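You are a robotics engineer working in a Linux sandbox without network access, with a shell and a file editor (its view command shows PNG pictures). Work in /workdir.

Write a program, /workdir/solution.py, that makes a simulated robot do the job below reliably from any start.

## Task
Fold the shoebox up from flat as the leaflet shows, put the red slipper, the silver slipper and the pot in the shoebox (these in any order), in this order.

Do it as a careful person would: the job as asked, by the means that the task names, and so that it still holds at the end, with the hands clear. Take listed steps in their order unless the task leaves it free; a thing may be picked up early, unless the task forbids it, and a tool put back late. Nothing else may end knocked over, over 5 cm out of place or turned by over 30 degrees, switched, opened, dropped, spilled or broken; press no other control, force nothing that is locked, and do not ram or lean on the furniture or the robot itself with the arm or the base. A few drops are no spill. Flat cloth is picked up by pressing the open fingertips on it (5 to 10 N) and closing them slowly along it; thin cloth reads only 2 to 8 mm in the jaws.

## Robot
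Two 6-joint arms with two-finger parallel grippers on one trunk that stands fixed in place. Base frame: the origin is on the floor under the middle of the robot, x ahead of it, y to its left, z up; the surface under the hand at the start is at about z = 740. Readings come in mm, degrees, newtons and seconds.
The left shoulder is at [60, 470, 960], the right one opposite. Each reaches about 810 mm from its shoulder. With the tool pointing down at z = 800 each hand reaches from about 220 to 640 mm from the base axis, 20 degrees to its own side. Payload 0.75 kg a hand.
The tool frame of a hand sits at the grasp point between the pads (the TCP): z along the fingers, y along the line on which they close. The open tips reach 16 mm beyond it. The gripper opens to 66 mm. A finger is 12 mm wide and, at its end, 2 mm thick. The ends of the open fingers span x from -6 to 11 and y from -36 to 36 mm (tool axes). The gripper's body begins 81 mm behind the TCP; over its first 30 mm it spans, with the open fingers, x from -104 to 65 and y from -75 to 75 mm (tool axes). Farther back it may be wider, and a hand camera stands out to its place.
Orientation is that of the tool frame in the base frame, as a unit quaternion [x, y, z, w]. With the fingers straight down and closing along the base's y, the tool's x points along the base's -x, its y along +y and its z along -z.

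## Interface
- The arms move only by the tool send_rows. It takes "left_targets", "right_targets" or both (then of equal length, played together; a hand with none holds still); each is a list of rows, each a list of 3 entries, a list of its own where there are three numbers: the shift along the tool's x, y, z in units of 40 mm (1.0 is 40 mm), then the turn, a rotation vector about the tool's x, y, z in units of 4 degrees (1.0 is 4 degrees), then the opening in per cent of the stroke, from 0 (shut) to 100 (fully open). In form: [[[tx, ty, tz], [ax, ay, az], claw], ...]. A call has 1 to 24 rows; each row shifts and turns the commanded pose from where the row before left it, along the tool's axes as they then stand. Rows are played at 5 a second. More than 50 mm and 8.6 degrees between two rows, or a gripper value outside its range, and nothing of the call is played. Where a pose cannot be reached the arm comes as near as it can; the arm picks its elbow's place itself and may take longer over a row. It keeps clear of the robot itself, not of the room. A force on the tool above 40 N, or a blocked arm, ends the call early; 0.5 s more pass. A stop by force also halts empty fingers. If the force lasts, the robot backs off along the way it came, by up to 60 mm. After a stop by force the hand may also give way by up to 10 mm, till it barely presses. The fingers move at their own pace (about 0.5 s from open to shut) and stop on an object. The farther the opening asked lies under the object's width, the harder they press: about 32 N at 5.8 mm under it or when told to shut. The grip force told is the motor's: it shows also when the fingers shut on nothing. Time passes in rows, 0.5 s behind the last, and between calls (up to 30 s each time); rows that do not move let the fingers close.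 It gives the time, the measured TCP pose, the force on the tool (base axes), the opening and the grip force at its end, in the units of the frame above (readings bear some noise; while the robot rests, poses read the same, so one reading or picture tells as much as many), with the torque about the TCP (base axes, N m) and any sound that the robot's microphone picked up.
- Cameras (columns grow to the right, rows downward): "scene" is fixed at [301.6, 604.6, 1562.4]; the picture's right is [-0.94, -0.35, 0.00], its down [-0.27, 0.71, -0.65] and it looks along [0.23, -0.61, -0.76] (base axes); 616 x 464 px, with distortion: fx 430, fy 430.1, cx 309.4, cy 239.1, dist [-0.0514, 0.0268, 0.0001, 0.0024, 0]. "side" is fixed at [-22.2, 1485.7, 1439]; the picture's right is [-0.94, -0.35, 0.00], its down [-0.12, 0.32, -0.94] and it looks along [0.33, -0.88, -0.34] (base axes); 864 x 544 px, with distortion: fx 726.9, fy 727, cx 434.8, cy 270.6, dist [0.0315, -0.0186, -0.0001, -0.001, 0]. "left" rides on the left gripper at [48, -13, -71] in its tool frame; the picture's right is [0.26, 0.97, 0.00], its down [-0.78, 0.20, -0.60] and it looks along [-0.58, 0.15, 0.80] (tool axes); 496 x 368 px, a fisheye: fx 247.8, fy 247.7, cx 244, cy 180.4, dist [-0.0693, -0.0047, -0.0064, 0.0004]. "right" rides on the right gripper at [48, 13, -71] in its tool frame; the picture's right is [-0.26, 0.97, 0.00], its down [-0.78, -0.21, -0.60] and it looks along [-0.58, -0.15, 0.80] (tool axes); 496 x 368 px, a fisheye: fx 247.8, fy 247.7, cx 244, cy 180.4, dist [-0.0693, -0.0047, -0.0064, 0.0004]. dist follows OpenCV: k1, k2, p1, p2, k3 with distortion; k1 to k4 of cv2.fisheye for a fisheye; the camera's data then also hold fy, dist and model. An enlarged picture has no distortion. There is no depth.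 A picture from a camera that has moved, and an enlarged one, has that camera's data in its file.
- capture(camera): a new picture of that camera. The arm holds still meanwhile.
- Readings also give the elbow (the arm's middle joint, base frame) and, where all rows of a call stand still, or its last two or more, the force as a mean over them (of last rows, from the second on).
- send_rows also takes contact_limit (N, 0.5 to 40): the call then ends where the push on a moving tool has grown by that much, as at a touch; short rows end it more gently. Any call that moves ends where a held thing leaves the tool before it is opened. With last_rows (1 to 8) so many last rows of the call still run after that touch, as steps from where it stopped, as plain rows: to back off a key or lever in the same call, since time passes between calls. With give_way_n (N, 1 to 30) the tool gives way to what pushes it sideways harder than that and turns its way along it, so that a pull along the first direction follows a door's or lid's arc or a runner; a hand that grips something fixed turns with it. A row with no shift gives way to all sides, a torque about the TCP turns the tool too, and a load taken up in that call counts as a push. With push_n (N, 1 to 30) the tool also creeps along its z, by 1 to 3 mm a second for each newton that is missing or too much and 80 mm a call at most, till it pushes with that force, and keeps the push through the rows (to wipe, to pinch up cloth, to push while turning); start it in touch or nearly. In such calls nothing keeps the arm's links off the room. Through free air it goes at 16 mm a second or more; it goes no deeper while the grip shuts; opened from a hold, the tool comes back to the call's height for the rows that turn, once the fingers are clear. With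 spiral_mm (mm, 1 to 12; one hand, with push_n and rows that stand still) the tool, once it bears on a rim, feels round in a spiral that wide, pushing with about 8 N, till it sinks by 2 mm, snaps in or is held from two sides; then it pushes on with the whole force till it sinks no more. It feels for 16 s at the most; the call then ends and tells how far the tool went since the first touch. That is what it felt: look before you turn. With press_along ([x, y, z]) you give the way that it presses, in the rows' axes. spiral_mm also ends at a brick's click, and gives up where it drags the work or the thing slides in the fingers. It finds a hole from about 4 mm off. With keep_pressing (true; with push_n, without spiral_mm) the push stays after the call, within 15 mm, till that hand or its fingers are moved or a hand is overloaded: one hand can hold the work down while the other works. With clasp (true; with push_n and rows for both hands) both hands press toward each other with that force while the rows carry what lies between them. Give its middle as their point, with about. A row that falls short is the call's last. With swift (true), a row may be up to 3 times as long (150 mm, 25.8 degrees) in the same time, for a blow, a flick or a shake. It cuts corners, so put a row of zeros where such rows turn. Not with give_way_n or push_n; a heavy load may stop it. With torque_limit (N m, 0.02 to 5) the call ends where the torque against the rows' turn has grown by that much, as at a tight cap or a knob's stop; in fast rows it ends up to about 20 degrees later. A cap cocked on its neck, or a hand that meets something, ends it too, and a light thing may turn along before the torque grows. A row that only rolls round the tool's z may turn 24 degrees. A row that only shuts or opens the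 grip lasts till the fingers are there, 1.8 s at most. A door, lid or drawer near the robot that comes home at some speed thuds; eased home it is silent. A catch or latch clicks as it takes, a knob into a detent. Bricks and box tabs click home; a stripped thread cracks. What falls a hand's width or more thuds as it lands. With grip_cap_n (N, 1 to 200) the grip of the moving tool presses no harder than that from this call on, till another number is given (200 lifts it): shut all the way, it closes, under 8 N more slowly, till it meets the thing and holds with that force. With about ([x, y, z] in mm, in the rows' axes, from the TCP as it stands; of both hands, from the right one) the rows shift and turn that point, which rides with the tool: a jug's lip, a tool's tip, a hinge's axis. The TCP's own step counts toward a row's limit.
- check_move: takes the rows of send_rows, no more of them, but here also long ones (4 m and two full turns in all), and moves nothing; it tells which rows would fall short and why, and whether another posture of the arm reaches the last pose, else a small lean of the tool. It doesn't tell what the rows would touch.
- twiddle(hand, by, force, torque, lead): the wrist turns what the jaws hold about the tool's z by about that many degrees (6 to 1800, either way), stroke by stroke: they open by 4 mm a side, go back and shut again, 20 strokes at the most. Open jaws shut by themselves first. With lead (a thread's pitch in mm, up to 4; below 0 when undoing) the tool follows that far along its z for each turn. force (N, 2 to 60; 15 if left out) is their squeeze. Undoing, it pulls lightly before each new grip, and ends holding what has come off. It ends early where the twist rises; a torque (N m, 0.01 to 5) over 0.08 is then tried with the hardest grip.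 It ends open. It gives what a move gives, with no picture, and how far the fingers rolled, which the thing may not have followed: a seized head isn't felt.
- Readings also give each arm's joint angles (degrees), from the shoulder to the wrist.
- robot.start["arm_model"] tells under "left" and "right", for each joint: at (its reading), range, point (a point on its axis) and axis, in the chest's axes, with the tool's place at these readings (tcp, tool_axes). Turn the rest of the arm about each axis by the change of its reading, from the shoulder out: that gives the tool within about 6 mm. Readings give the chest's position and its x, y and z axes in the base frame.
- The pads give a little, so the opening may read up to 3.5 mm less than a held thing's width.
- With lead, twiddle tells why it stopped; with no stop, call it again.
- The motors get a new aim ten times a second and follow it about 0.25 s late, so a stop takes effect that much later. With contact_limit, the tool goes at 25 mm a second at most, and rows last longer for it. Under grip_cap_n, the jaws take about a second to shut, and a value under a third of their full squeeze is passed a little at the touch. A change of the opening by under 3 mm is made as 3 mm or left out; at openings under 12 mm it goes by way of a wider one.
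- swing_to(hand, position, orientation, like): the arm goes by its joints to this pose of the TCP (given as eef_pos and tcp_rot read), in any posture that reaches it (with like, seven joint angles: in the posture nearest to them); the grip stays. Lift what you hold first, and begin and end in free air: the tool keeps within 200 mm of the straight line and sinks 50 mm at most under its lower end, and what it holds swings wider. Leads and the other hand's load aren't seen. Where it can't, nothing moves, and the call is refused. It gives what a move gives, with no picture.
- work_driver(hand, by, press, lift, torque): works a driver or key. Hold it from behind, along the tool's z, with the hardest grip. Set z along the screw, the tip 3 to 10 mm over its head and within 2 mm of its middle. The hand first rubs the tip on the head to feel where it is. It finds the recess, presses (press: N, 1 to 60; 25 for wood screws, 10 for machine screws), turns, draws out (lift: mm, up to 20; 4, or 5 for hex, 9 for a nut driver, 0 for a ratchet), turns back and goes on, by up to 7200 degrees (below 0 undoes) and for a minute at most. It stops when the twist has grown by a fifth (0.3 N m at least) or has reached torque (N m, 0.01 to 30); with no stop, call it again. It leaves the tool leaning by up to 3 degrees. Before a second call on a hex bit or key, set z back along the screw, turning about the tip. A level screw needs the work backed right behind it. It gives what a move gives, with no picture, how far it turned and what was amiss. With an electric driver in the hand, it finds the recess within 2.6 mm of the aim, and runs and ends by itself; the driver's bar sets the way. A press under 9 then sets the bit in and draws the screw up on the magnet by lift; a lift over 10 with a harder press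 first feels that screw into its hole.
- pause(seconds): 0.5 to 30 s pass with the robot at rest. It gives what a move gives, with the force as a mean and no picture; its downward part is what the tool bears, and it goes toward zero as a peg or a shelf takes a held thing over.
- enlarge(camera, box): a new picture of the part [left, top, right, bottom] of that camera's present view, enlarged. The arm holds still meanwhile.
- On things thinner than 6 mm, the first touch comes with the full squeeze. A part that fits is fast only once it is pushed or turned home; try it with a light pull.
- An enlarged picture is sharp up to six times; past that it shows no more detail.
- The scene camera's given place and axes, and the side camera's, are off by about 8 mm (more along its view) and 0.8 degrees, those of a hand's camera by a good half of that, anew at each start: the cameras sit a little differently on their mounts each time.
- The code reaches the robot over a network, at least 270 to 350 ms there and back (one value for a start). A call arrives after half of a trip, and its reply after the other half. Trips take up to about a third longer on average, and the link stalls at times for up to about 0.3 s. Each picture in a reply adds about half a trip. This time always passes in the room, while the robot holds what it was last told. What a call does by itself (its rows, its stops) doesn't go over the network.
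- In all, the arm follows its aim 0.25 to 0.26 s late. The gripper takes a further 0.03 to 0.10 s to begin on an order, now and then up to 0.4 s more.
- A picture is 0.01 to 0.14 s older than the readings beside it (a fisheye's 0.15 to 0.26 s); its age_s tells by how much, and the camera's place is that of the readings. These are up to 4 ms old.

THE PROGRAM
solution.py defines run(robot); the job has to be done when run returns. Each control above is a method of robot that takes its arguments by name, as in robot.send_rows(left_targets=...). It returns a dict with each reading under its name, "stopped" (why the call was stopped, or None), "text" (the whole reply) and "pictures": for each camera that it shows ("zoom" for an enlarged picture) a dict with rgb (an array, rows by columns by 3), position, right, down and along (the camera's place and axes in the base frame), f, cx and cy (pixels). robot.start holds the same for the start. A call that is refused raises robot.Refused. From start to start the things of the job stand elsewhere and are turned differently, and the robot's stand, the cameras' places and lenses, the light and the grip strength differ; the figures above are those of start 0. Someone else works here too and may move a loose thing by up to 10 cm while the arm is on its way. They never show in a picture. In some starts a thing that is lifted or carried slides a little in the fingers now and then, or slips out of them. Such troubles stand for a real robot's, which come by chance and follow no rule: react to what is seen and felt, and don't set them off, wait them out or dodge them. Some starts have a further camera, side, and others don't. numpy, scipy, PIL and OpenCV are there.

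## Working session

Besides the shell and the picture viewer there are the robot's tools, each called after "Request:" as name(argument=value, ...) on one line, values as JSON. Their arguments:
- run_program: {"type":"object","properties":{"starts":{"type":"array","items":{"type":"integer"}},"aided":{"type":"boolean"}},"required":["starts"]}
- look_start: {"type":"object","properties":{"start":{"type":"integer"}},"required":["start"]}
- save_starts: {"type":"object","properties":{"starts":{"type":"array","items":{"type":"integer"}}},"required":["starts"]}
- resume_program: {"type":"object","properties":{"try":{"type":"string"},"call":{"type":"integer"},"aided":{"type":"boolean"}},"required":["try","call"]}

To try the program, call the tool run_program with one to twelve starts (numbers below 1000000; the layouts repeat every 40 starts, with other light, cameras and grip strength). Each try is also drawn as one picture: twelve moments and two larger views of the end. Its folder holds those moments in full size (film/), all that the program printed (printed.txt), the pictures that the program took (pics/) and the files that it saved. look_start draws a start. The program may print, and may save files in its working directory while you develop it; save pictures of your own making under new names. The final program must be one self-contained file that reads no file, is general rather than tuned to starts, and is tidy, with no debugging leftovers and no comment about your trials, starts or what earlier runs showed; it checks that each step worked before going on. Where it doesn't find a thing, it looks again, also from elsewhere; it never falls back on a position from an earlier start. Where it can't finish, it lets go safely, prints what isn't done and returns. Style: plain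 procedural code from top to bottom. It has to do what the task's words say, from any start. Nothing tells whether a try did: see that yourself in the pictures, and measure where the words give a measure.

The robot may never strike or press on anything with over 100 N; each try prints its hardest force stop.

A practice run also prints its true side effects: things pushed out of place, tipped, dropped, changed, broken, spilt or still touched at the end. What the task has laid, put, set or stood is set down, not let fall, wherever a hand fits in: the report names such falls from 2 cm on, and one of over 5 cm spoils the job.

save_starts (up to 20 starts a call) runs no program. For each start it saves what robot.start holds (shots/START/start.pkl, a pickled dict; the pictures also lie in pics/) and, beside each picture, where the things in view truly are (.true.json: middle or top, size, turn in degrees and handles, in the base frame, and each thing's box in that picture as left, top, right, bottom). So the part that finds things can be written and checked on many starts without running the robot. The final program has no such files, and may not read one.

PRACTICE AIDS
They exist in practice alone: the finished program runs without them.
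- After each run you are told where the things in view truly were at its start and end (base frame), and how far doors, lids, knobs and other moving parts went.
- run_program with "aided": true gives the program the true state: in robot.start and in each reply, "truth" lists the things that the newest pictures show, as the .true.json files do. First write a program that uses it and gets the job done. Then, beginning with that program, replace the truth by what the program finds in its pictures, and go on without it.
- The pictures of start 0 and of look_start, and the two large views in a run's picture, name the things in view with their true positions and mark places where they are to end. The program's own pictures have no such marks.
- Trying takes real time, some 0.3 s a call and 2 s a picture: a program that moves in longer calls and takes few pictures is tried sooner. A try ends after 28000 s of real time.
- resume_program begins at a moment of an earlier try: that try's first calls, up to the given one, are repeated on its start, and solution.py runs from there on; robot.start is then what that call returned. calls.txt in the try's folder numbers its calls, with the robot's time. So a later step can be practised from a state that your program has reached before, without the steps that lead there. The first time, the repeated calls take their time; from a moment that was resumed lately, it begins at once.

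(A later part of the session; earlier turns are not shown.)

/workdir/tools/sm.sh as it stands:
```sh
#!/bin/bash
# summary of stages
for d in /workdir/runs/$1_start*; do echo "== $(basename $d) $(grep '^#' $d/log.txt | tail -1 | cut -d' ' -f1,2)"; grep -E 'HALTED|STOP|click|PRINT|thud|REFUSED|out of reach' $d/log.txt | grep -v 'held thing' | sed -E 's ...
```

Request:
run_program(starts=[46,57,47,49,51,54,55,56,58,60], aided=true)

```text
start 46: the program ran to its end; ended at 751 s after 350 calls; force stops 0; side effects: none; picture: runs/047_start46/film.png
truly, at the start (base frame, mm): shoebox middle [429.0, -33.0, 741.0], turned -78.0 degrees; red slipper middle [361.0, 340.0, 758.0], turned -59.0 degrees; shoebox inside top [433.0, -32.0, 742.0], turned -78.0 degrees; silver slipper middle [346.0, -316.0, 758.0], turned 115.0 degrees; pot middle [558.0, -292.0, 759.0], turned -90.0 degrees; shoebox left front ear middle [299.0, 80.0, 741.0], turned to 0.0 degrees (shut 90.0, open 0.0); shoebox left outer wall middle [401.0, 98.0, 741.0], turned to 0.0 degrees (shut 90.0, open 0.0); shoebox left wall top middle [394.0, 128.0, 741.0], turned to 0.0 degrees (shut 90.0, open 0.0); shoebox left inner wall middle [388.0, 158.0, 741.0], turned to 0.0 degrees (shut 90.0, open 0.0); shoebox right front ear middle [356.0, -189.0, 741.0], turned to 0.0 degrees (shut 90.0, open 0.0); shoebox front wall middle [326.0, -55.0, 741.0], turned to 0.0 degrees (shut 90.0, open 0.0); shoebox right wall top middle [463.0, -195.0, 741.0], turned to 0.0 degrees (shut 90.0, open 0.0); shoebox right inner wall middle [469.0, -225.0, 741.0], turned to 0.0 degrees (shut 90.0, open 0.0); shoebox left back ear middle [501.0, 123.0, 741.0], turned to 0.0 degrees (shut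 90.0, open 0.0); shoebox right outer wall middle [457.0, -165.0, 741.0], turned to 0.0 degrees (shut 90.0, open 0.0); shoebox back wall middle [531.0, -12.0, 741.0], turned to 0.0 degrees (shut 90.0, open 0.0)
truly, at the end (base frame, mm): shoebox middle [376.0, -7.0, 741.0], turned -87.0 degrees; red slipper middle [371.0, 39.0, 760.0], turned -87.0 degrees; shoebox inside top [380.0, -7.0, 742.0], turned -87.0 degrees; silver slipper middle [378.0, -22.0, 760.0], turned 94.0 degrees; pot middle [380.0, -78.0, 761.0], turned -97.0 degrees; shoebox right wall top middle [382.0, -110.0, 798.0], turned to 88.8 degrees (shut 90.0, open 0.0); shoebox left wall top middle [371.0, 97.0, 798.0], turned to 88.1 degrees (shut 90.0, open 0.0); shoebox right front ear middle [340.0, -112.0, 768.0], turned to 89.6 degrees (shut 90.0, open 0.0); shoebox right outer wall middle [382.0, -113.0, 770.0], turned to 89.5 degrees (shut 90.0, open 0.0); shoebox right inner wall middle [381.0, -108.0, 770.0], turned to 90.5 degrees (shut 90.0, open 0.0); shoebox left outer wall middle [371.0, 99.0, 770.0], turned to 89.5 degrees (shut 90.0, open 0.0); shoebox left front ear middle [329.0, 95.0, 768.0], turned to 89.6 degrees (shut 90.0, open 0.0); shoebox left inner wall middle [371.0, 94.0, 770.0], turned to 91.2 degrees (shut 90.0, open 0.0); shoebox left back ear middle [412.0, 99.0, 768.0], turned to 89.6 degrees (shut 90.0, open 0.0); shoebox right back ear middle [423.0, -108.0, 768.0], turned to 89.6 degrees (shut 90.0, open 0.0); shoebox front wall middle [300.0, -11.0, 770.0], turned to 89.4 degrees (shut 90.0, open 0.0)
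truly, parts that move: shoebox left front ear turns from 90 (shut) to 0 (open) degrees: 0 at the start, -72.3 to 160.1 on the way, 89.6 at the end; shoebox left outer wall turns from 90 (shut) to 0 (open) degrees: 0 at the start, -0.1 to 90.4 on the way, 89.5 at the end; shoebox left wall top turns from 90 (shut) to 0 (open) degrees: 0 at the start, 0 to 103.9 on the way, 88.1 at the end; shoebox left inner wall turns from 90 (shut) to 0 (open) degrees: 0 at the start, -0.1 to 106.6 on the way, 91.2 at the end; shoebox right front ear turns from 90 (shut) to 0 (open) degrees: 0 at the start, -72.3 to 159.2 on the way, 89.6 at the end; shoebox front wall turns from 90 (shut) to 0 (open) degrees: 0 at the start, 0 to 162.2 on the way, 89.4 at the end; shoebox right wall top turns from 90 (shut) to 0 (open) degrees: 0 at the start, 0 to 101.1 on the way, 88.8 at the end; shoebox right inner wall turns from 90 (shut) to 0 (open) degrees: 0 at the start, 0 to 106 on the way, 90.5 at the end

start 57: the program ran to its end; ended at 837 s after 382 calls; force stops 0; side effects: none; picture: runs/047_start57/film.png
truly, at the start (base frame, mm): shoebox middle [280.0, 46.0, 741.0], turned 85.0 degrees; red slipper middle [348.0, 356.0, 758.0], turned -121.0 degrees; shoebox inside top [276.0, 47.0, 742.0], turned 85.0 degrees; silver slipper middle [296.0, -268.0, 758.0], turned -5.0 degrees; pot middle [426.0, -241.0, 759.0], turned -64.0 degrees; shoebox left inner wall middle [263.0, -149.0, 741.0], turned to 0.0 degrees (shut 90.0, open 0.0); shoebox left front ear middle [371.0, -100.0, 741.0], turned to 0.0 degrees (shut 90.0, open 0.0); shoebox left wall top middle [266.0, -118.0, 741.0], turned to 0.0 degrees (shut 90.0, open 0.0); shoebox left outer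 wall middle [269.0, -88.0, 741.0], turned to 0.0 degrees (shut 90.0, open 0.0); shoebox left back ear middle [166.0, -82.0, 741.0], turned to 0.0 degrees (shut 90.0, open 0.0); shoebox front wall middle [385.0, 37.0, 741.0], turned to 0.0 degrees (shut 90.0, open 0.0); shoebox right outer wall middle [292.0, 180.0, 741.0], turned to 0.0 degrees (shut 90.0, open 0.0); shoebox back wall middle [176.0, 55.0, 741.0], turned to -0.0 degrees (shut 90.0, open 0.0); shoebox right wall top middle [295.0, 211.0, 741.0], turned to 0.0 degrees (shut 90.0, open 0.0); shoebox right back ear middle [190.0, 193.0, 741.0], turned to 0.0 degrees (shut 90.0, open 0.0); shoebox right front ear middle [395.0, 174.0, 741.0], turned to 0.0 degrees (shut 90.0, open 0.0)
truly, at the end (base frame, mm): shoebox middle [340.0, -19.0, 741.0], turned 98.0 degrees; red slipper middle [331.0, 31.0, 760.0], turned -81.0 degrees; shoebox inside top [336.0, -19.0, 742.0], turned 98.0 degrees; silver slipper middle [344.0, -35.0, 760.0], turned -83.0 degrees; pot middle [348.0, -86.0, 761.0], turned -66.0 degrees; shoebox left wall top middle [355.0, -121.0, 798.0], turned to 87.9 degrees (shut 90.0, open 0.0); shoebox left back ear middle [314.0, -127.0, 768.0], turned to 89.6 degrees (shut 90.0, open 0.0); shoebox left outer wall middle [356.0, -124.0, 770.0], turned to 89.5 degrees (shut 90.0, open 0.0); shoebox left inner wall middle [355.0, -119.0, 770.0], turned to 91.4 degrees (shut 90.0, open 0.0); shoebox left front ear middle [397.0, -115.0, 768.0], turned to 89.6 degrees (shut 90.0, open 0.0); shoebox right wall top middle [325.0, 84.0, 798.0], turned to 87.8 degrees (shut 90.0, open 0.0); shoebox right front ear middle [367.0, 90.0, 768.0], turned to 89.6 degrees (shut 90.0, open 0.0); shoebox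 right outer wall middle [325.0, 86.0, 770.0], turned to 89.5 degrees (shut 90.0, open 0.0); shoebox right inner wall middle [326.0, 81.0, 770.0], turned to 91.5 degrees (shut 90.0, open 0.0); shoebox right back ear middle [284.0, 78.0, 768.0], turned to 89.6 degrees (shut 90.0, open 0.0); shoebox back wall middle [265.0, -30.0, 770.0], turned to 89.3 degrees (shut 90.0, open 0.0)
truly, parts that move: shoebox left inner wall turns from 90 (shut) to 0 (open) degrees: 0 at the start, 0 to 105.8 on the way, 91.4 at the end; shoebox left front ear turns from 90 (shut) to 0 (open) degrees: 0 at the start, -73.3 to 158.3 on the way, 89.6 at the end; shoebox left wall top turns from 90 (shut) to 0 (open) degrees: 0 at the start, 0 to 103.7 on the way, 87.9 at the end; shoebox left outer wall turns from 90 (shut) to 0 (open) degrees: 0 at the start, -0.1 to 90.4 on the way, 89.5 at the end; shoebox left back ear turns from 90 (shut) to 0 (open) degrees: 0 at the start, -68.7 to 158.7 on the way, 89.6 at the end; shoebox front wall turns from 90 (shut) to 0 (open) degrees: 0 at the start, 0 to 162.7 on the way, 89.9 at the end; shoebox right outer wall turns from 90 (shut) to 0 (open) degrees: 0 at the start, -0.1 to 90.4 on the way, 89.5 at the end; shoebox back wall turns from 90 (shut) to 0 (open) degrees: -0 at the start, -0 to 160.8 on the way, 89.3 at the end

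start 47: the program ran to its end; ended at 821 s after 376 calls; force stops 0; side effects: none; picture: runs/047_start47/film.png
truly, at the start (base frame, mm): shoebox middle [440.0, -29.0, 741.0], turned -71.0 degrees; red slipper middle [444.0, 341.0, 758.0], turned 146.0 degrees; shoebox inside top [444.0, -28.0, 742.0], turned -71.0 degrees; silver slipper middle [363.0, -265.0, 758.0], turned -103.0 degrees; pot middle [585.0, -291.0, 759.0], turned -83.0 degrees; shoebox left front ear middle [299.0, 68.0, 741.0], turned to 0.0 degrees (shut 90.0, open 0.0); shoebox right front ear middle [387.0, -192.0, 741.0], turned to 0.0 degrees (shut 90.0, open 0.0); shoebox front wall middle [341.0, -62.0, 741.0], turned to 0.0 degrees (shut 90.0, open 0.0); shoebox left wall top middle [387.0, 128.0, 741.0], turned to 0.0 degrees (shut 90.0, open 0.0); shoebox left inner wall middle [378.0, 156.0, 741.0], turned to 0.0 degrees (shut 90.0, open 0.0); shoebox left outer wall middle [397.0, 98.0, 741.0], turned to 0.0 degrees (shut 90.0, open 0.0); shoebox right outer wall middle [484.0, -156.0, 741.0], turned to 0.0 degrees (shut 90.0, open 0.0); shoebox right wall top middle [493.0, -185.0, 741.0], turned to 0.0 degrees (shut 90.0, open 0.0); shoebox right inner wall middle [503.0, -214.0, 741.0], turned to 0.0 degrees (shut 90.0, open 0.0); shoebox left back ear middle [494.0, 135.0, 741.0], turned to 0.0 degrees (shut 90.0, open 0.0); shoebox right back ear middle [582.0, -126.0, 741.0], turned to 0.0 degrees (shut 90.0, open 0.0)
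truly, at the end (base frame, mm): shoebox middle [377.0, -8.0, 741.0], turned -85.0 degrees; red slipper middle [374.0, 43.0, 760.0], turned 95.0 degrees; shoebox inside top [381.0, -8.0, 742.0], turned -85.0 degrees; silver slipper middle [359.0, -387.0, 758.0], turned -102.0 degrees; pot middle [585.0, -291.0, 759.0], turned -83.0 degrees; shoebox right wall top middle [386.0, -111.0, 798.0], turned to 88.9 degrees (shut 90.0, open 0.0); shoebox left wall top middle [369.0, 96.0, 798.0], turned to 88.0 degrees (shut 90.0, open 0.0); shoebox right front ear middle [344.0, -115.0, 768.0], turned to 89.6 degrees (shut 90.0, open 0.0); shoebox right outer wall middle [386.0, -114.0, 770.0], turned to 89.5 degrees (shut 90.0, open 0.0); shoebox right inner wall middle [385.0, -108.0, 770.0], turned to 90.4 degrees (shut 90.0, open 0.0); shoebox left outer wall middle [369.0, 98.0, 770.0], turned to 89.5 degrees (shut 90.0, open 0.0); shoebox left front ear middle [327.0, 92.0, 768.0], turned to 89.6 degrees (shut 90.0, open 0.0); shoebox left inner wall middle [369.0, 93.0, 770.0], turned to 91.2 degrees (shut 90.0, open 0.0); shoebox left back ear middle [411.0, 99.0, 768.0], turned to 89.6 degrees (shut 90.0, open 0.0); shoebox right back ear middle [427.0, -108.0, 768.0], turned to 89.6 degrees (shut 90.0, open 0.0); shoebox front wall middle [301.0, -14.0, 770.0], turned to 89.3 degrees (shut 90.0, open 0.0)
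truly, parts that move: shoebox left front ear turns from 90 (shut) to 0 (open) degrees: 0 at the start, -72.1 to 159.7 on the way, 89.6 at the end; shoebox right front ear turns from 90 (shut) to 0 (open) degrees: 0 at the start, -72.1 to 159 on the way, 89.6 at the end; shoebox front wall turns from 90 (shut) to 0 (open) degrees: 0 at the start, 0 to 161.9 on the way, 89.3 at the end; shoebox left wall top turns from 90 (shut) to 0 (open) degrees: 0 at the start, 0 to 104.2 on the way, 88 at the end; shoebox left inner wall turns from 90 (shut) to 0 (open) degrees: 0 at the start, 0 to 105.4 on the way, 91.2 at the end; shoebox left outer wall turns from 90 (shut) to 0 (open) degrees: 0 at the start, -0.1 to 90.4 on the way, 89.5 at the end; shoebox right outer wall turns from 90 (shut) to 0 (open) degrees: 0 at the start, -0.1 to 90.4 on the way, 89.5 at the end; shoebox right wall top turns from 90 (shut) to 0 (open) degrees: 0 at the start, 0 to 104 on the way, 88.9 at the end
Not done: putting the red slipper in it, putting the silver slipper in it, putting the pot in it (the red slipper is not to be seen).

start 49: the program ran to its end; ended at 748 s after 342 calls; force stops 0; side effects: none; picture: runs/047_start49/film.png
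truly, at the start (base frame, mm): shoebox middle [409.0, -12.0, 741.0], turned -71.0 degrees; red slipper middle [370.0, 296.0, 758.0], turned 107.0 degrees; shoebox inside top [412.0, -11.0, 742.0], turned -71.0 degrees; silver slipper middle [459.0, -271.0, 758.0], turned 96.0 degrees; pot middle [565.0, -285.0, 759.0], turned -93.0 degrees; shoebox right front ear middle [355.0, -175.0, 741.0], turned to 0.0 degrees (shut 90.0, open 0.0); shoebox left front ear middle [267.0, 85.0, 741.0], turned to 0.0 degrees (shut 90.0, open 0.0); shoebox right inner wall middle [471.0, -197.0, 741.0], turned to 0.0 degrees (shut 90.0, open 0.0); shoebox right wall top middle [462.0, -168.0, 741.0], turned to 0.0 degrees (shut 90.0, open 0.0); shoebox right outer wall middle [452.0, -139.0, 741.0], turned to 0.0 degrees (shut 90.0, open 0.0); shoebox left outer wall middle [365.0, 115.0, 741.0], turned to 0.0 degrees (shut 90.0, open 0.0); shoebox left wall top middle [355.0, 145.0, 741.0], turned to 0.0 degrees (shut 90.0, open 0.0); shoebox left inner wall middle [346.0, 173.0, 741.0], turned to 0.0 degrees (shut 90.0, open 0.0); shoebox front wall middle [310.0, -46.0, 741.0], turned to 0.0 degrees (shut 90.0, open 0.0); shoebox left back ear middle [462.0, 152.0, 741.0], turned to 0.0 degrees (shut 90.0, open 0.0); shoebox right back ear middle [550.0, -109.0, 741.0], turned to 0.0 degrees (shut 90.0, open 0.0)
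truly, at the end (base frame, mm): shoebox middle [375.0, -2.0, 741.0], turned -83.0 degrees; red slipper middle [372.0, 50.0, 760.0], turned 96.0 degrees; shoebox inside top [379.0, -2.0, 742.0], turned -83.0 degrees; silver slipper middle [378.0, -16.0, 760.0], turned 99.0 degrees; pot middle [382.0, -70.0, 761.0], turned -96.0 degrees; shoebox right wall top middle [387.0, -105.0, 798.0], turned to 87.8 degrees (shut 90.0, open 0.0); shoebox left wall top middle [363.0, 101.0, 798.0], turned to 89.4 degrees (shut 90.0, open 0.0); shoebox right front ear middle [345.0, -110.0, 768.0], turned to 89.6 degrees (shut 90.0, open 0.0); shoebox right outer wall middle [387.0, -108.0, 770.0], turned to 89.5 degrees (shut 90.0, open 0.0); shoebox left outer wall middle [363.0, 103.0, 770.0], turned to 89.5 degrees (shut 90.0, open 0.0); shoebox right inner wall middle [386.0, -102.0, 770.0], turned to 91.5 degrees (shut 90.0, open 0.0); shoebox left inner wall middle [363.0, 98.0, 770.0], turned to 89.8 degrees (shut 90.0, open 0.0); shoebox left front ear middle [321.0, 96.0, 768.0], turned to 89.6 degrees (shut 90.0, open 0.0); shoebox left back ear middle [404.0, 105.0, 768.0], turned to 89.6 degrees (shut 90.0, open 0.0); shoebox right back ear middle [428.0, -100.0, 768.0], turned to 89.6 degrees (shut 90.0, open 0.0); shoebox front wall middle [299.0, -11.0, 770.0], turned to 89.6 degrees (shut 90.0, open 0.0)
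truly, parts that move: shoebox right front ear turns from 90 (shut) to 0 (open) degrees: 0 at the start, -72.3 to 159.7 on the way, 89.6 at the end; shoebox left front ear turns from 90 (shut) to 0 (open) degrees: 0 at the start, -72.3 to 161 on the way, 89.6 at the end; shoebox right inner wall turns from 90 (shut) to 0 (open) degrees: 0 at the start, 0 to 106.4 on the way, 91.5 at the end; shoebox right wall top turns from 90 (shut) to 0 (open) degrees: 0 at the start, 0 to 101.2 on the way, 87.8 at the end; shoebox right outer wall turns from 90 (shut) to 0 (open) degrees: 0 at the start, -0.1 to 90.4 on the way, 89.5 at the end; shoebox left outer wall turns from 90 (shut) to 0 (open) degrees: 0 at the start, -0.1 to 90.4 on the way, 89.5 at the end; shoebox left wall top turns from 90 (shut) to 0 (open) degrees: 0 at the start, 0 to 103.9 on the way, 89.4 at the end; shoebox left inner wall turns from 90 (shut) to 0 (open) degrees: 0 at the start, 0 to 106.1 on the way, 89.8 at the end

start 51: the program ran to its end; ended at 708 s after 330 calls; force stops 0; side effects: none; picture: runs/047_start51/film.png
truly, at the start (base frame, mm): shoebox middle [437.0, 50.0, 741.0], turned -109.0 degrees; red slipper middle [344.0, 379.0, 758.0], turned 8.0 degrees; shoebox inside top [441.0, 48.0, 742.0], turned -109.0 degrees; silver slipper middle [391.0, -279.0, 758.0], turned 146.0 degrees; pot middle [564.0, -240.0, 759.0], turned -81.0 degrees; shoebox left front ear middle [384.0, 213.0, 741.0], turned to 0.0 degrees (shut 90.0, open 0.0); shoebox front wall middle [338.0, 83.0, 741.0], turned to 0.0 degrees (shut 90.0, open 0.0); shoebox left outer wall middle [481.0, 177.0, 741.0], turned to 0.0 degrees (shut 90.0, open 0.0); shoebox left wall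 top middle [491.0, 206.0, 741.0], turned to 0.0 degrees (shut 90.0, open 0.0); shoebox left inner wall middle [500.0, 235.0, 741.0], turned to 0.0 degrees (shut 90.0, open 0.0); shoebox right inner wall middle [374.0, -136.0, 741.0], turned to 0.0 degrees (shut 90.0, open 0.0); shoebox right wall top middle [384.0, -107.0, 741.0], turned to 0.0 degrees (shut 90.0, open 0.0); shoebox right outer wall middle [394.0, -78.0, 741.0], turned to 0.0 degrees (shut 90.0, open 0.0); shoebox right front ear middle [295.0, -47.0, 741.0], turned to 0.0 degrees (shut 90.0, open 0.0); shoebox left back ear middle [579.0, 147.0, 741.0], turned to 0.0 degrees (shut 90.0, open 0.0); shoebox back wall middle [536.0, 16.0, 741.0], turned to 0.0 degrees (shut 90.0, open 0.0)
truly, at the end (base frame, mm): shoebox middle [371.0, 7.0, 741.0], turned -84.0 degrees; red slipper middle [363.0, 57.0, 760.0], turned 98.0 degrees; shoebox inside top [375.0, 7.0, 742.0], turned -84.0 degrees; silver slipper middle [370.0, -7.0, 760.0], turned 97.0 degrees; pot middle [373.0, -57.0, 761.0], turned -86.0 degrees; shoebox left wall top middle [361.0, 110.0, 798.0], turned to 89.1 degrees (shut 90.0, open 0.0); shoebox right wall top middle [382.0, -96.0, 798.0], turned to 88.1 degrees (shut 90.0, open 0.0); shoebox left outer wall middle [361.0, 112.0, 770.0], turned to 89.5 degrees (shut 90.0, open 0.0); shoebox right front ear middle [340.0, -100.0, 768.0], turned to 89.6 degrees (shut 90.0, open 0.0); shoebox left inner wall middle [361.0, 107.0, 770.0], turned to 90.2 degrees (shut 90.0, open 0.0); shoebox left front ear middle [319.0, 106.0, 768.0], turned to 89.6 degrees (shut 90.0, open 0.0); shoebox left back ear middle [403.0, 114.0, 768.0], turned to 89.6 degrees (shut 90.0, open 0.0); shoebox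 right outer wall middle [382.0, -99.0, 770.0], turned to 89.5 degrees (shut 90.0, open 0.0); shoebox right inner wall middle [381.0, -93.0, 770.0], turned to 91.1 degrees (shut 90.0, open 0.0); shoebox right back ear middle [423.0, -92.0, 768.0], turned to 89.6 degrees (shut 90.0, open 0.0); shoebox front wall middle [295.0, -1.0, 770.0], turned to 89.4 degrees (shut 90.0, open 0.0)
truly, parts that move: shoebox left front ear turns from 90 (shut) to 0 (open) degrees: 0 at the start, -72.5 to 159.9 on the way, 89.6 at the end; shoebox front wall turns from 90 (shut) to 0 (open) degrees: 0 at the start, 0 to 162.1 on the way, 89.4 at the end; shoebox left outer wall turns from 90 (shut) to 0 (open) degrees: 0 at the start, -0.1 to 90.4 on the way, 89.5 at the end; shoebox left wall top turns from 90 (shut) to 0 (open) degrees: 0 at the start, 0 to 103.9 on the way, 89.1 at the end; shoebox left inner wall turns from 90 (shut) to 0 (open) degrees: 0 at the start, 0 to 106.9 on the way, 90.2 at the end; shoebox right inner wall turns from 90 (shut) to 0 (open) degrees: 0 at the start, 0 to 106 on the way, 91.1 at the end; shoebox right wall top turns from 90 (shut) to 0 (open) degrees: 0 at the start, 0 to 101.2 on the way, 88.1 at the end; shoebox right outer wall turns from 90 (shut) to 0 (open) degrees: 0 at the start, -0.1 to 90.4 on the way, 89.5 at the end

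start 54: the program ran to its end; ended at 755 s after 339 calls; force stops 0; side effects: none; picture: runs/047_start54/film.png
truly, at the start (base frame, mm): shoebox middle [409.0, -24.0, 741.0], turned -98.0 degrees; red slipper middle [313.0, 264.0, 758.0], turned 107.0 degrees; shoebox inside top [413.0, -25.0, 742.0], turned -98.0 degrees; silver slipper middle [395.0, -360.0, 758.0], turned -151.0 degrees; pot middle [513.0, -342.0, 759.0], turned -77.0 degrees; shoebox right inner wall middle [382.0, -218.0, 741.0], turned to 0.0 degrees (shut 90.0, open 0.0); shoebox right wall top middle [387.0, -188.0, 741.0], turned to 0.0 degrees (shut 90.0, open 0.0); shoebox right outer wall middle [391.0, -158.0, 741.0], turned to 0.0 degrees (shut 90.0, open 0.0); shoebox right front ear middle [288.0, -147.0, 741.0], turned to 0.0 degrees (shut 90.0, open 0.0); shoebox front wall middle [306.0, -10.0, 741.0], turned to 0.0 degrees (shut 90.0, open 0.0); shoebox right back ear middle [492.0, -175.0, 741.0], turned to 0.0 degrees (shut 90.0, open 0.0); shoebox left front ear middle [326.0, 126.0, 741.0], turned to 0.0 degrees (shut 90.0, open 0.0); shoebox left outer wall middle [428.0, 109.0, 741.0], turned to 0.0 degrees (shut 90.0, open 0.0); shoebox left wall top middle [432.0, 139.0, 741.0], turned to 0.0 degrees (shut 90.0, open 0.0); shoebox left inner wall middle [436.0, 169.0, 741.0], turned to 0.0 degrees (shut 90.0, open 0.0); shoebox back wall middle [513.0, -39.0, 741.0], turned to 0.0 degrees (shut 90.0, open 0.0)
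truly, at the end (base frame, mm): shoebox middle [369.0, -4.0, 741.0], turned -86.0 degrees; red slipper middle [369.0, 44.0, 760.0], turned 95.0 degrees; shoebox inside top [373.0, -4.0, 742.0], turned -86.0 degrees; silver slipper middle [371.0, -20.0, 760.0], turned -84.0 degrees; pot middle [374.0, -73.0, 761.0], turned -82.0 degrees; shoebox left wall top middle [362.0, 99.0, 798.0], turned to 90.8 degrees (shut 90.0, open 0.0); shoebox right wall top middle [377.0, -108.0, 798.0], turned to 88.8 degrees (shut 90.0, open 0.0); shoebox right front ear middle [335.0, -111.0, 768.0], turned to 89.6 degrees (shut 90.0, open 0.0); shoebox left outer wall middle [361.0, 102.0, 770.0], turned to 89.5 degrees (shut 90.0, open 0.0); shoebox right outer wall middle [377.0, -110.0, 770.0], turned to 89.5 degrees (shut 90.0, open 0.0); shoebox left front ear middle [320.0, 96.0, 768.0], turned to 89.6 degrees (shut 90.0, open 0.0); shoebox left inner wall middle [362.0, 96.0, 770.0], turned to 88.5 degrees (shut 90.0, open 0.0); shoebox right inner wall middle [377.0, -105.0, 770.0], turned to 90.5 degrees (shut 90.0, open 0.0); shoebox left back ear middle [403.0, 102.0, 768.0], turned to 89.6 degrees (shut 90.0, open 0.0); shoebox right back ear middle [419.0, -104.0, 768.0], turned to 89.6 degrees (shut 90.0, open 0.0); shoebox front wall middle [293.0, -10.0, 770.0], turned to 89.3 degrees (shut 90.0, open 0.0)
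truly, parts that move: shoebox right inner wall turns from 90 (shut) to 0 (open) degrees: 0 at the start, 0 to 106.4 on the way, 90.5 at the end; shoebox right wall top turns from 90 (shut) to 0 (open) degrees: 0 at the start, 0 to 101.3 on the way, 88.8 at the end; shoebox right outer wall turns from 90 (shut) to 0 (open) degrees: 0 at the start, -0.1 to 90.4 on the way, 89.5 at the end; shoebox right front ear turns from 90 (shut) to 0 (open) degrees: 0 at the start, -72.7 to 159.4 on the way, 89.6 at the end; shoebox front wall turns from 90 (shut) to 0 (open) degrees: 0 at the start, 0 to 162.3 on the way, 89.3 at the end; shoebox right back ear turns from 90 (shut) to 0 (open) degrees: 0 at the start, -73.5 to 158.8 on the way, 89.6 at the end; shoebox left front ear turns from 90 (shut) to 0 (open) degrees: 0 at the start, -72.7 to 159.3 on the way, 89.6 at the end; shoebox left outer wall turns from 90 (shut) to 0 (open) degrees: 0 at the start, -0.1 to 90.4 on the way, 89.5 at the end

start 55: the program ran to its end; ended at 826 s after 382 calls; force stops 0; side effects: none; picture: runs/047_start55/film.png
truly, at the start (base frame, mm): shoebox middle [380.0, -45.0, 741.0], turned -69.0 degrees; red slipper middle [363.0, 299.0, 758.0], turned -64.0 degrees; shoebox inside top [384.0, -44.0, 742.0], turned -69.0 degrees; silver slipper middle [367.0, -363.0, 758.0], turned -170.0 degrees; pot middle [444.0, -342.0, 759.0], turned -106.0 degrees; shoebox left outer wall middle [332.0, 80.0, 741.0], turned to 0.0 degrees (shut 90.0, open 0.0); shoebox left wall top middle [321.0, 109.0, 741.0], turned to 0.0 degrees (shut 90.0, open 0.0); shoebox left inner wall middle [311.0, 138.0, 741.0], turned to 0.0 degrees (shut 90.0, open 0.0); shoebox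 left back ear middle [428.0, 120.0, 741.0], turned to 0.0 degrees (shut 90.0, open 0.0); shoebox left front ear middle [235.0, 47.0, 741.0], turned to 0.0 degrees (shut 90.0, open 0.0); shoebox back wall middle [478.0, -8.0, 741.0], turned to 0.0 degrees (shut 90.0, open 0.0); shoebox right front ear middle [333.0, -211.0, 741.0], turned to 0.0 degrees (shut 90.0, open 0.0); shoebox right inner wall middle [450.0, -228.0, 741.0], turned to 0.0 degrees (shut 90.0, open 0.0); shoebox front wall middle [282.0, -83.0, 741.0], turned to 0.0 degrees (shut 90.0, open 0.0); shoebox right wall top middle [439.0, -200.0, 741.0], turned to 0.0 degrees (shut 90.0, open 0.0); shoebox right outer wall middle [428.0, -171.0, 741.0], turned to 0.0 degrees (shut 90.0, open 0.0)
truly, at the end (base frame, mm): shoebox middle [367.0, -5.0, 741.0], turned -83.0 degrees; red slipper middle [365.0, 43.0, 760.0], turned -83.0 degrees; shoebox inside top [371.0, -5.0, 742.0], turned -83.0 degrees; silver slipper middle [343.0, -406.0, 758.0], turned -171.0 degrees; pot middle [444.0, -342.0, 759.0], turned -106.0 degrees; shoebox right wall top middle [379.0, -108.0, 798.0], turned to 87.8 degrees (shut 90.0, open 0.0); shoebox left wall top middle [355.0, 98.0, 798.0], turned to 88.5 degrees (shut 90.0, open 0.0); shoebox right front ear middle [338.0, -113.0, 768.0], turned to 89.6 degrees (shut 90.0, open 0.0); shoebox right outer wall middle [380.0, -111.0, 770.0], turned to 89.5 degrees (shut 90.0, open 0.0); shoebox left outer wall middle [355.0, 100.0, 770.0], turned to 89.5 degrees (shut 90.0, open 0.0); shoebox right inner wall middle [379.0, -106.0, 770.0], turned to 91.4 degrees (shut 90.0, open 0.0); shoebox left back ear middle [397.0, 102.0, 768.0], turned to 89.6 degrees (shut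 90.0, open 0.0); shoebox left inner wall middle [355.0, 95.0, 770.0], turned to 90.8 degrees (shut 90.0, open 0.0); shoebox left front ear middle [314.0, 93.0, 768.0], turned to 89.6 degrees (shut 90.0, open 0.0); shoebox right back ear middle [421.0, -103.0, 768.0], turned to 89.6 degrees (shut 90.0, open 0.0); shoebox front wall middle [292.0, -14.0, 770.0], turned to 90.0 degrees (shut 90.0, open 0.0)
truly, parts that move: shoebox left outer wall turns from 90 (shut) to 0 (open) degrees: 0 at the start, -0.1 to 90.4 on the way, 89.5 at the end; shoebox left wall top turns from 90 (shut) to 0 (open) degrees: 0 at the start, 0 to 103.8 on the way, 88.5 at the end; shoebox left inner wall turns from 90 (shut) to 0 (open) degrees: 0 at the start, -0.1 to 106.2 on the way, 90.8 at the end; shoebox left back ear turns from 90 (shut) to 0 (open) degrees: 0 at the start, -74.6 to 157.6 on the way, 89.6 at the end; shoebox left front ear turns from 90 (shut) to 0 (open) degrees: 0 at the start, -72.5 to 159.7 on the way, 89.6 at the end; shoebox back wall turns from 90 (shut) to 0 (open) degrees: 0 at the start, 0 to 163 on the way, 89.5 at the end; shoebox right front ear turns from 90 (shut) to 0 (open) degrees: 0 at the start, -72.5 to 160 on the way, 89.6 at the end; shoebox right inner wall turns from 90 (shut) to 0 (open) degrees: 0 at the start, 0 to 104.2 on the way, 91.4 at the end
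Not done: putting the red slipper in it, putting the silver slipper in it, putting the pot in it (the red slipper is not to be seen).

start 56: the program ran to its end; ended at 308 s after 155 calls; force stops 0; side effects: silver slipper was let fall 4 cm into its place; picture: runs/047_start56/film.png
truly, at the start (base frame, mm): shoebox middle [291.0, -88.0, 741.0], turned -120.0 degrees; red slipper middle [362.0, 297.0, 758.0], turned 41.0 degrees; shoebox inside top [294.0, -90.0, 742.0], turned -120.0 degrees; silver slipper middle [327.0, -367.0, 758.0], turned -45.0 degrees; pot middle [460.0, -340.0, 759.0], turned -90.0 degrees; shoebox left outer wall middle [359.0, 28.0, 741.0], turned to 0.0 degrees (shut 90.0, open 0.0); shoebox left front ear middle [271.0, 82.0, 741.0], turned to 0.0 degrees (shut 90.0, open 0.0); shoebox front wall middle [201.0, -36.0, 741.0], turned to 0.0 degrees (shut 90.0, open 0.0); shoebox left wall top middle [374.0, 54.0, 741.0], turned to 0.0 degrees (shut 90.0, open 0.0); shoebox right back ear middle [310.0, -259.0, 741.0], turned to 0.0 degrees (shut 90.0, open 0.0); shoebox left inner wall middle [390.0, 80.0, 741.0], turned to 0.0 degrees (shut 90.0, open 0.0); shoebox left back ear middle [449.0, -22.0, 741.0], turned to 0.0 degrees (shut 90.0, open 0.0); shoebox back wall middle [381.0, -141.0, 741.0], turned to 0.0 degrees (shut 90.0, open 0.0); shoebox right outer wall middle [223.0, -204.0, 741.0], turned to 0.0 degrees (shut 90.0, open 0.0); shoebox right inner wall middle [192.0, -257.0, 741.0], turned to 0.0 degrees (shut 90.0, open 0.0); shoebox right wall top middle [207.0, -231.0, 741.0], turned to 0.0 degrees (shut 90.0, open 0.0)
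truly, at the end (base frame, mm): shoebox middle [291.0, -88.0, 741.0], turned -120.0 degrees; red slipper middle [362.0, 297.0, 758.0], turned 41.0 degrees; shoebox inside top [294.0, -90.0, 742.0], turned -120.0 degrees; silver slipper middle [319.0, -372.0, 758.0], turned -53.0 degrees; pot middle [460.0, -340.0, 759.0], turned -90.0 degrees; shoebox right back ear middle [310.0, -259.0, 741.0], turned to 0.0 degrees (shut 90.0, open 0.0); shoebox right inner wall middle [192.0, -257.0, 741.0], turned to 0.0 degrees (shut 90.0, open 0.0); shoebox right wall top middle [207.0, -231.0, 741.0], turned to 0.0 degrees (shut 90.0, open 0.0); shoebox right outer wall middle [223.0, -204.0, 741.0], turned to 0.0 degrees (shut 90.0, open 0.0); shoebox back wall middle [381.0, -141.0, 741.0], turned to 0.0 degrees (shut 90.0, open 0.0); shoebox left front ear middle [271.0, 82.0, 741.0], turned to 0.0 degrees (shut 90.0, open 0.0); shoebox left inner wall middle [390.0, 80.0, 741.0], turned to 0.0 degrees (shut 90.0, open 0.0); shoebox left wall top middle [374.0, 54.0, 741.0], turned to 0.0 degrees (shut 90.0, open 0.0); shoebox left outer wall middle [359.0, 28.0, 741.0], turned to 0.0 degrees (shut 90.0, open 0.0); shoebox front wall middle [201.0, -36.0, 741.0], turned to 0.0 degrees (shut 90.0, open 0.0)
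truly, parts that move: shoebox left outer wall turns from 90 (shut) to 0 (open) degrees: 0 at the start, 0 to 0 on the way, 0 at the end; shoebox left front ear turns from 90 (shut) to 0 (open) degrees: 0 at the start, 0 to 0 on the way, 0 at the end; shoebox front wall turns from 90 (shut) to 0 (open) degrees: 0 at the start, 0 to 0 on the way, 0 at the end; shoebox left wall top turns from 90 (shut) to 0 (open) degrees: 0 at the start, 0 to 0 on the way, 0 at the end; shoebox right back ear turns from 90 (shut) to 0 (open) degrees: 0 at the start, 0 to 0 on the way, 0 at the end; shoebox left inner wall turns from 90 (shut) to 0 (open) degrees: 0 at the start, 0 to 0 on the way, 0 at the end; shoebox left back ear turns from 90 (shut) to 0 (open) degrees: 0 at the start, 0 to 0 on the way, 0 at the end; shoebox back wall turns from 90 (shut) to 0 (open) degrees: 0 at the start, 0 to 0 on the way, 0 at the end
Not done: folding the shoebox, putting the red slipper in it, putting the silver slipper in it, putting the pot in it (the shoebox is not to be made out).

start 58: the program ran to its end; ended at 733 s after 334 calls; force stops 0; side effects: none; picture: runs/047_start58/film.png
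truly, at the start (base frame, mm): shoebox middle [351.0, 47.0, 741.0], turned -77.0 degrees; red slipper middle [338.0, 367.0, 758.0], turned -175.0 degrees; shoebox inside top [355.0, 48.0, 742.0], turned -77.0 degrees; silver slipper middle [403.0, -263.0, 758.0], turned 64.0 degrees; pot middle [524.0, -235.0, 759.0], turned -109.0 degrees; shoebox right inner wall middle [395.0, -144.0, 741.0], turned to 0.0 degrees (shut 90.0, open 0.0); shoebox right wall top middle [388.0, -114.0, 741.0], turned to 0.0 degrees (shut 90.0, open 0.0); shoebox right outer wall middle [381.0, -84.0, 741.0], turned to 0.0 degrees (shut 90.0, open 0.0); shoebox right front ear middle [281.0, -111.0, 741.0], turned to 0.0 degrees (shut 90.0, open 0.0); shoebox left outer wall middle [321.0, 178.0, 741.0], turned to 0.0 degrees (shut 90.0, open 0.0); shoebox right back ear middle [482.0, -64.0, 741.0], turned to 0.0 degrees (shut 90.0, open 0.0); shoebox left wall top middle [314.0, 208.0, 741.0], turned to 0.0 degrees (shut 90.0, open 0.0); shoebox left inner wall middle [307.0, 238.0, 741.0], turned to 0.0 degrees (shut 90.0, open 0.0); shoebox left front ear middle [219.0, 158.0, 741.0], turned to 0.0 degrees (shut 90.0, open 0.0); shoebox left back ear middle [420.0, 204.0, 741.0], turned to 0.0 degrees (shut 90.0, open 0.0); shoebox front wall middle [249.0, 23.0, 741.0], turned to 0.0 degrees (shut 90.0, open 0.0)
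truly, at the end (base frame, mm): shoebox middle [355.0, 6.0, 741.0], turned -91.0 degrees; red slipper middle [353.0, 56.0, 760.0], turned -89.0 degrees; shoebox inside top [359.0, 6.0, 742.0], turned -91.0 degrees; silver slipper middle [356.0, -10.0, 760.0], turned 91.0 degrees; pot middle [353.0, -62.0, 761.0], turned -99.0 degrees; shoebox left wall top middle [357.0, 110.0, 798.0], turned to 88.1 degrees (shut 90.0, open 0.0); shoebox right wall top middle [354.0, -98.0, 798.0], turned to 89.2 degrees (shut 90.0, open 0.0); shoebox left outer wall middle [357.0, 112.0, 770.0], turned to 89.5 degrees (shut 90.0, open 0.0); shoebox left front ear middle [315.0, 110.0, 768.0], turned to 89.6 degrees (shut 90.0, open 0.0); shoebox left inner wall middle [356.0, 107.0, 770.0], turned to 91.1 degrees (shut 90.0, open 0.0); shoebox left back ear middle [399.0, 109.0, 768.0], turned to 89.6 degrees (shut 90.0, open 0.0); shoebox right outer wall middle [354.0, -100.0, 770.0], turned to 89.5 degrees (shut 90.0, open 0.0); shoebox right front ear middle [312.0, -97.0, 768.0], turned to 89.6 degrees (shut 90.0, open 0.0); shoebox right inner wall middle [354.0, -95.0, 770.0], turned to 90.1 degrees (shut 90.0, open 0.0); shoebox right back ear middle [396.0, -98.0, 768.0], turned to 89.6 degrees (shut 90.0, open 0.0); shoebox front wall middle [279.0, 7.0, 770.0], turned to 89.3 degrees (shut 90.0, open 0.0)
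truly, parts that move: shoebox right inner wall turns from 90 (shut) to 0 (open) degrees: 0 at the start, 0 to 106.6 on the way, 90.1 at the end; shoebox right wall top turns from 90 (shut) to 0 (open) degrees: 0 at the start, 0 to 103.9 on the way, 89.2 at the end; shoebox right outer wall turns from 90 (shut) to 0 (open) degrees: 0 at the start, -0.1 to 90.4 on the way, 89.5 at the end; shoebox right front ear turns from 90 (shut) to 0 (open) degrees: 0 at the start, -73.4 to 159.6 on the way, 89.6 at the end; shoebox left outer wall turns from 90 (shut) to 0 (open) degrees: 0 at the start, -0.1 to 90.4 on the way, 89.5 at the end; shoebox right back ear turns from 90 (shut) to 0 (open) degrees: 0 at the start, -73 to 158.4 on the way, 89.6 at the end; shoebox left wall top turns from 90 (shut) to 0 (open) degrees: 0 at the start, 0 to 104 on the way, 88.1 at the end; shoebox left inner wall turns from 90 (shut) to 0 (open) degrees: 0 at the start, -0.1 to 106.6 on the way, 91.1 at the end

start 60: the program ran to its end; ended at 767 s after 357 calls; force stops 0; side effects: none; picture: runs/047_start60/film.png
truly, at the start (base frame, mm): shoebox middle [381.0, 34.0, 741.0], turned -67.0 degrees; red slipper middle [351.0, 299.0, 758.0], turned -101.0 degrees; shoebox inside top [385.0, 35.0, 742.0], turned -67.0 degrees; silver slipper middle [364.0, -364.0, 758.0], turned -45.0 degrees; pot middle [467.0, -342.0, 759.0], turned -89.0 degrees; shoebox left outer wall middle [328.0, 157.0, 741.0], turned to 0.0 degrees (shut 90.0, open 0.0); shoebox left wall top middle [316.0, 185.0, 741.0], turned to 0.0 degrees (shut 90.0, open 0.0); shoebox left front ear middle [232.0, 119.0, 741.0], turned to 0.0 degrees (shut 90.0, open 0.0); shoebox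 left inner wall middle [304.0, 213.0, 741.0], turned to 0.0 degrees (shut 90.0, open 0.0); shoebox front wall middle [285.0, -8.0, 741.0], turned to 0.0 degrees (shut 90.0, open 0.0); shoebox left back ear middle [421.0, 201.0, 741.0], turned to 0.0 degrees (shut 90.0, open 0.0); shoebox back wall middle [477.0, 75.0, 741.0], turned to -0.0 degrees (shut 90.0, open 0.0); shoebox right front ear middle [341.0, -134.0, 741.0], turned to 0.0 degrees (shut 90.0, open 0.0); shoebox right wall top middle [447.0, -118.0, 741.0], turned to 0.0 degrees (shut 90.0, open 0.0); shoebox right outer wall middle [435.0, -90.0, 741.0], turned to 0.0 degrees (shut 90.0, open 0.0); shoebox right inner wall middle [459.0, -146.0, 741.0], turned to 0.0 degrees (shut 90.0, open 0.0)
truly, at the end (base frame, mm): shoebox middle [351.0, 13.0, 741.0], turned -89.0 degrees; red slipper middle [350.0, 64.0, 760.0], turned -87.0 degrees; shoebox inside top [355.0, 13.0, 742.0], turned -89.0 degrees; silver slipper middle [351.0, -4.0, 760.0], turned -92.0 degrees; pot middle [351.0, -60.0, 761.0], turned -98.0 degrees; shoebox left wall top middle [350.0, 117.0, 798.0], turned to 88.4 degrees (shut 90.0, open 0.0); shoebox left outer wall middle [350.0, 119.0, 770.0], turned to 89.5 degrees (shut 90.0, open 0.0); shoebox left front ear middle [308.0, 116.0, 768.0], turned to 89.6 degrees (shut 90.0, open 0.0); shoebox left inner wall middle [350.0, 114.0, 770.0], turned to 90.9 degrees (shut 90.0, open 0.0); shoebox right wall top middle [353.0, -90.0, 798.0], turned to 88.9 degrees (shut 90.0, open 0.0); shoebox left back ear middle [392.0, 118.0, 768.0], turned to 89.6 degrees (shut 90.0, open 0.0); shoebox right outer wall middle [353.0, -93.0, 770.0], turned to 89.5 degrees (shut 90.0,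 open 0.0); shoebox right front ear middle [311.0, -91.0, 768.0], turned to 89.6 degrees (shut 90.0, open 0.0); shoebox right inner wall middle [353.0, -88.0, 770.0], turned to 90.3 degrees (shut 90.0, open 0.0); shoebox right back ear middle [395.0, -90.0, 768.0], turned to 89.6 degrees (shut 90.0, open 0.0); shoebox front wall middle [275.0, 12.0, 770.0], turned to 89.4 degrees (shut 90.0, open 0.0)
truly, parts that move: shoebox left outer wall turns from 90 (shut) to 0 (open) degrees: 0 at the start, -0.1 to 90.4 on the way, 89.5 at the end; shoebox left wall top turns from 90 (shut) to 0 (open) degrees: 0 at the start, 0 to 104.1 on the way, 88.4 at the end; shoebox left front ear turns from 90 (shut) to 0 (open) degrees: 0 at the start, -72.8 to 159.6 on the way, 89.6 at the end; shoebox left inner wall turns from 90 (shut) to 0 (open) degrees: 0 at the start, 0 to 106.4 on the way, 90.9 at the end; shoebox front wall turns from 90 (shut) to 0 (open) degrees: 0 at the start, 0 to 162.3 on the way, 89.4 at the end; shoebox left back ear turns from 90 (shut) to 0 (open) degrees: 0 at the start, -73.4 to 158.5 on the way, 89.6 at the end; shoebox back wall turns from 90 (shut) to 0 (open) degrees: -0 at the start, -0 to 162.7 on the way, 89.4 at the end; shoebox right front ear turns from 90 (shut) to 0 (open) degrees: 0 at the start, -72.8 to 159.7 on the way, 89.6 at the end
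```

```bash
cd /workdir; tools/sm.sh 047 140 | grep -v -E '^ \[|roll_end.*click' | cut -c1-150; grep -E '^(<|>|  )' runs/047_start56/log.txt | cut -c1-150 | head -30
```

```text
== 047_start46 #350 750s
== 047_start47 #376 821s
PRINT Not done: putting the red slipper in it, putting the silver slipper in it, putting the pot in it (the red slipper is not to be seen).
== 047_start49 #342 748s
== 047_start51 #330 708s
== 047_start54 #339 755s
== 047_start55 #382 825s
PRINT Not done: putting the red slipper in it, putting the silver slipper in it, putting the pot in it (the red slipper is not to be seen).
== 047_start56 #155 308s
< do_step @100 HALTED the shoebox is not to be made out [291 -88 -30.3] 
< do_step @113 HALTED the shoebox is not to be made out [291 -88 -30.3] 
< do_step @126 HALTED the shoebox is not to be made out [291 -88 -30.3] 
< do_step @139 HALTED the shoebox is not to be made out [291 -88 -30.3] 
< do_step @152 HALTED the shoebox is not to be made out [291 -88 -30.3] 
PRINT Not done: folding the shoebox, putting the red slipper in it, putting the silver slipper in it, putting the pot in it (the shoebox is 
< do_step @152 HALTED the shoebox is not to be made out [291 -88 -30.3] 
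== 047_start57 #382 837s
< set_aside @63 HALTED the silver slipper is no longer where it was [280 46 174.9] 
== 047_start58 #334 733s
== 047_start60 #357 766s
> calibrate  @2 [291 -88 -30.3] 
< calibrate @43 ->  est [293.3 -80.4 -29.7] [291 -88 -30.3] 
  found red slipper [360.1 304.9] 133 s=1.09 inbox [-132.6  367.9] err [-0.4 -0.9] 1
  found silver slipper [ 333.6 -359.3] 44 s=1.02 inbox [ 173.  -222.4] err [ 0.8 -0.7] -2
  found pot [ 466.7 -330.3] -4 s=1.00 inbox [ 274.3 -131.3] err [ 1.2 -0.1] -5
> set_aside red slipper @67 [291 -88 -30.3] 
  found red slipper [360.5 303.7] 132 s=1.07 inbox [-131.7  367. ] err [ 0. -2.] 0
< set_aside @70 -> None est [293.3 -80.4 -29.7] [291 -88 -30.3] 
> set_aside silver slipper @70 [291 -88 -30.3] 
  found silver slipper [ 333.  -360.3] 45 s=0.97 inbox [ 173.  -223.6] err [ 0.2 -1.7] -1
  plan right [ 333.  -360.3   44.6] [ 336.  -404.    44.6] (0, 0)
< set_aside @82 HALTED stopped in row 1 (right hand): the held thing left the tool; the commanded pose is now the measured  [291 -88 -30.3] 
> set_aside silver slipper @85 [291 -88 -30.3] 
  found silver slipper [ 325.5 -364.8] 36 s=0.99 inbox [ 168.7 -231.1] err [ 0.7 -1.1] -2
< set_aside @88 -> None est [293.3 -80.4 -29.7] [291 -88 -30.3] 
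> set_aside pot @88 [291 -88 -30.3] 
  found pot [ 467.3 -330.4] -3 s=1.00 inbox [ 274.9 -131.1] err [ 1.9 -0.2] -4
< set_aside @90 -> None est [293.3 -80.4 -29.7] [291 -88 -30.3] 
> do_step the back wall @90 [291 -88 -30.3] 
  box 1v None q=0.53 at [293.  -80.8 -29.6] err [-0.3 -0.3  0. ] 
  box 1v None q=0.52 at [292.9 -80.9 -29.6] err [-0.4 -0.5  0. ] 
  box 1v None q=0.52 at [293.  -80.8 -29.6] err [-0.3 -0.4  0. ] 
  box 1v None q=0.52 at [293.  -80.8 -29.7] err [-0.3 -0.4  0. ] 
  box 1v None q=0.52 at [293.2 -80.6 -29.8] err [-0.1 -0.1 -0.1] 
< do_step @100 HALTED the shoebox is not to be made out [291 -88 -30.3] 
> do_step the back wall @103 [291 -88 -30.3] 
  box 1v None q=0.51 at [293.2 -80.9 -29.9] err [-0.1 -0.5 -0.2] 
  box 1v None q=0.52 at [292.9 -80.8 -29.6] err [-0.4 -0.3  0. ] 
  box 1v None q=0.52 at [293.  -80.7 -29.6] err [-0.3 -0.3  0. ] 
  box 1v None q=0.52 at [293.  -80.7 -29.6] err [-0.3 -0.3  0. ] 
```

```bash
cd /workdir; for r in 47 55; do sed -n '/^> put_in/,$p' runs/047_start$r/log.txt | grep -E '^(<|>|  )|capt' | cut -c1-110 | head -9; done; grep -h 'found red' runs/047_start*/log.txt | awk '{print}' | grep -E 'inbox \[ *-?[0-9]\.[0-9]? ' | cut -c1-100
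```

```text
> put_in red slipper @288 [378 -13 5.2] FW=89 BW=89 LFE=90 LBE=90 RFE=90 RBE=90 LOW=90 LWT=88 LIW=91 ROW=90 RW
#290 642s look_down:842 capt   
  found red slipper [442.7 344.7] 237 s=1.08 inbox [ 98.  346.1] err [-0.  -0.5] 0
  plan left [442.7 344.7 236.7] [375.   42.2 185.8] (0, 0)
#292 647s hover_over:1374 capt   
#303 673s look_down:842 capt   
#305 677s look_down:842 capt   
#309 685s look_down:842 capt   
#311 688s look_down:842 capt   
> put_in red slipper @288 [368 -13 6.4] FW=90 BW=90 LFE=90 LBE=90 RFE=90 RBE=90 LOW=90 LWT=88 LIW=91 ROW=90 RW
#290 640s look_down:842 capt   
  found red slipper [373.8 348.6] 25 s=1.09 inbox [ 52.7 355.3] err [ 0. -0.] -1
  plan left [373.8 348.6  25.3] [358.4  41.1   7. ] (0, 0)
#292 644s hover_over:1374 capt   
#303 668s look_down:842 capt   
#305 671s look_down:842 capt   
#309 680s look_down:842 capt   
#312 686s look_down:842 capt   
  found red slipper [353.1 341.6] 31 s=1.09 inbox [  9.5 376.8] err [-1.1 -2.7] -0
  found red slipper [354.1 341.3] 32 s=1.10 inbox [  4.8 353.8] err [-0.1 -3. ] 1
  found red slipper [366.   41.9] 5 s=0.94 inbox [-4.7 54.3] err [-0.7 -1.5] 2
  found red slipper [374.7  52. ] 187 s=0.90 inbox [ 5.7 59. ] err [ 3.  -0.3] 1
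  found red slipper [343.1 371.7] 97 s=1.12 inbox [  8.9 380.9] err [-0.2 -1.9] -0
  found red slipper [357.   50.5] 189 s=0.81 inbox [-4.6 59.7] err [-2.3 -1. ] 1
  found red slipper [374.1  48.8] 184 s=0.94 inbox [ 6.6 56.4] err [ 3.8 -0.5] -1
  found red slipper [327.2  31.2] 9 s=0.95 inbox [-3.9 59.3] err [100.  -31.8] -0
  found red slipper [345.7  55.8] 2 s=0.93 inbox [-4.9 56.8] err [-1.6 -1.4] 1
  found red slipper [340.7 376.8] 349 s=1.09 inbox [ -7.1 373.1] err [ 0.4 -0.5] -0
  found red slipper [351.   62.8] 3 s=0.88 inbox [-0.1 59. ] err [ 0.9 -0.6] -0
```

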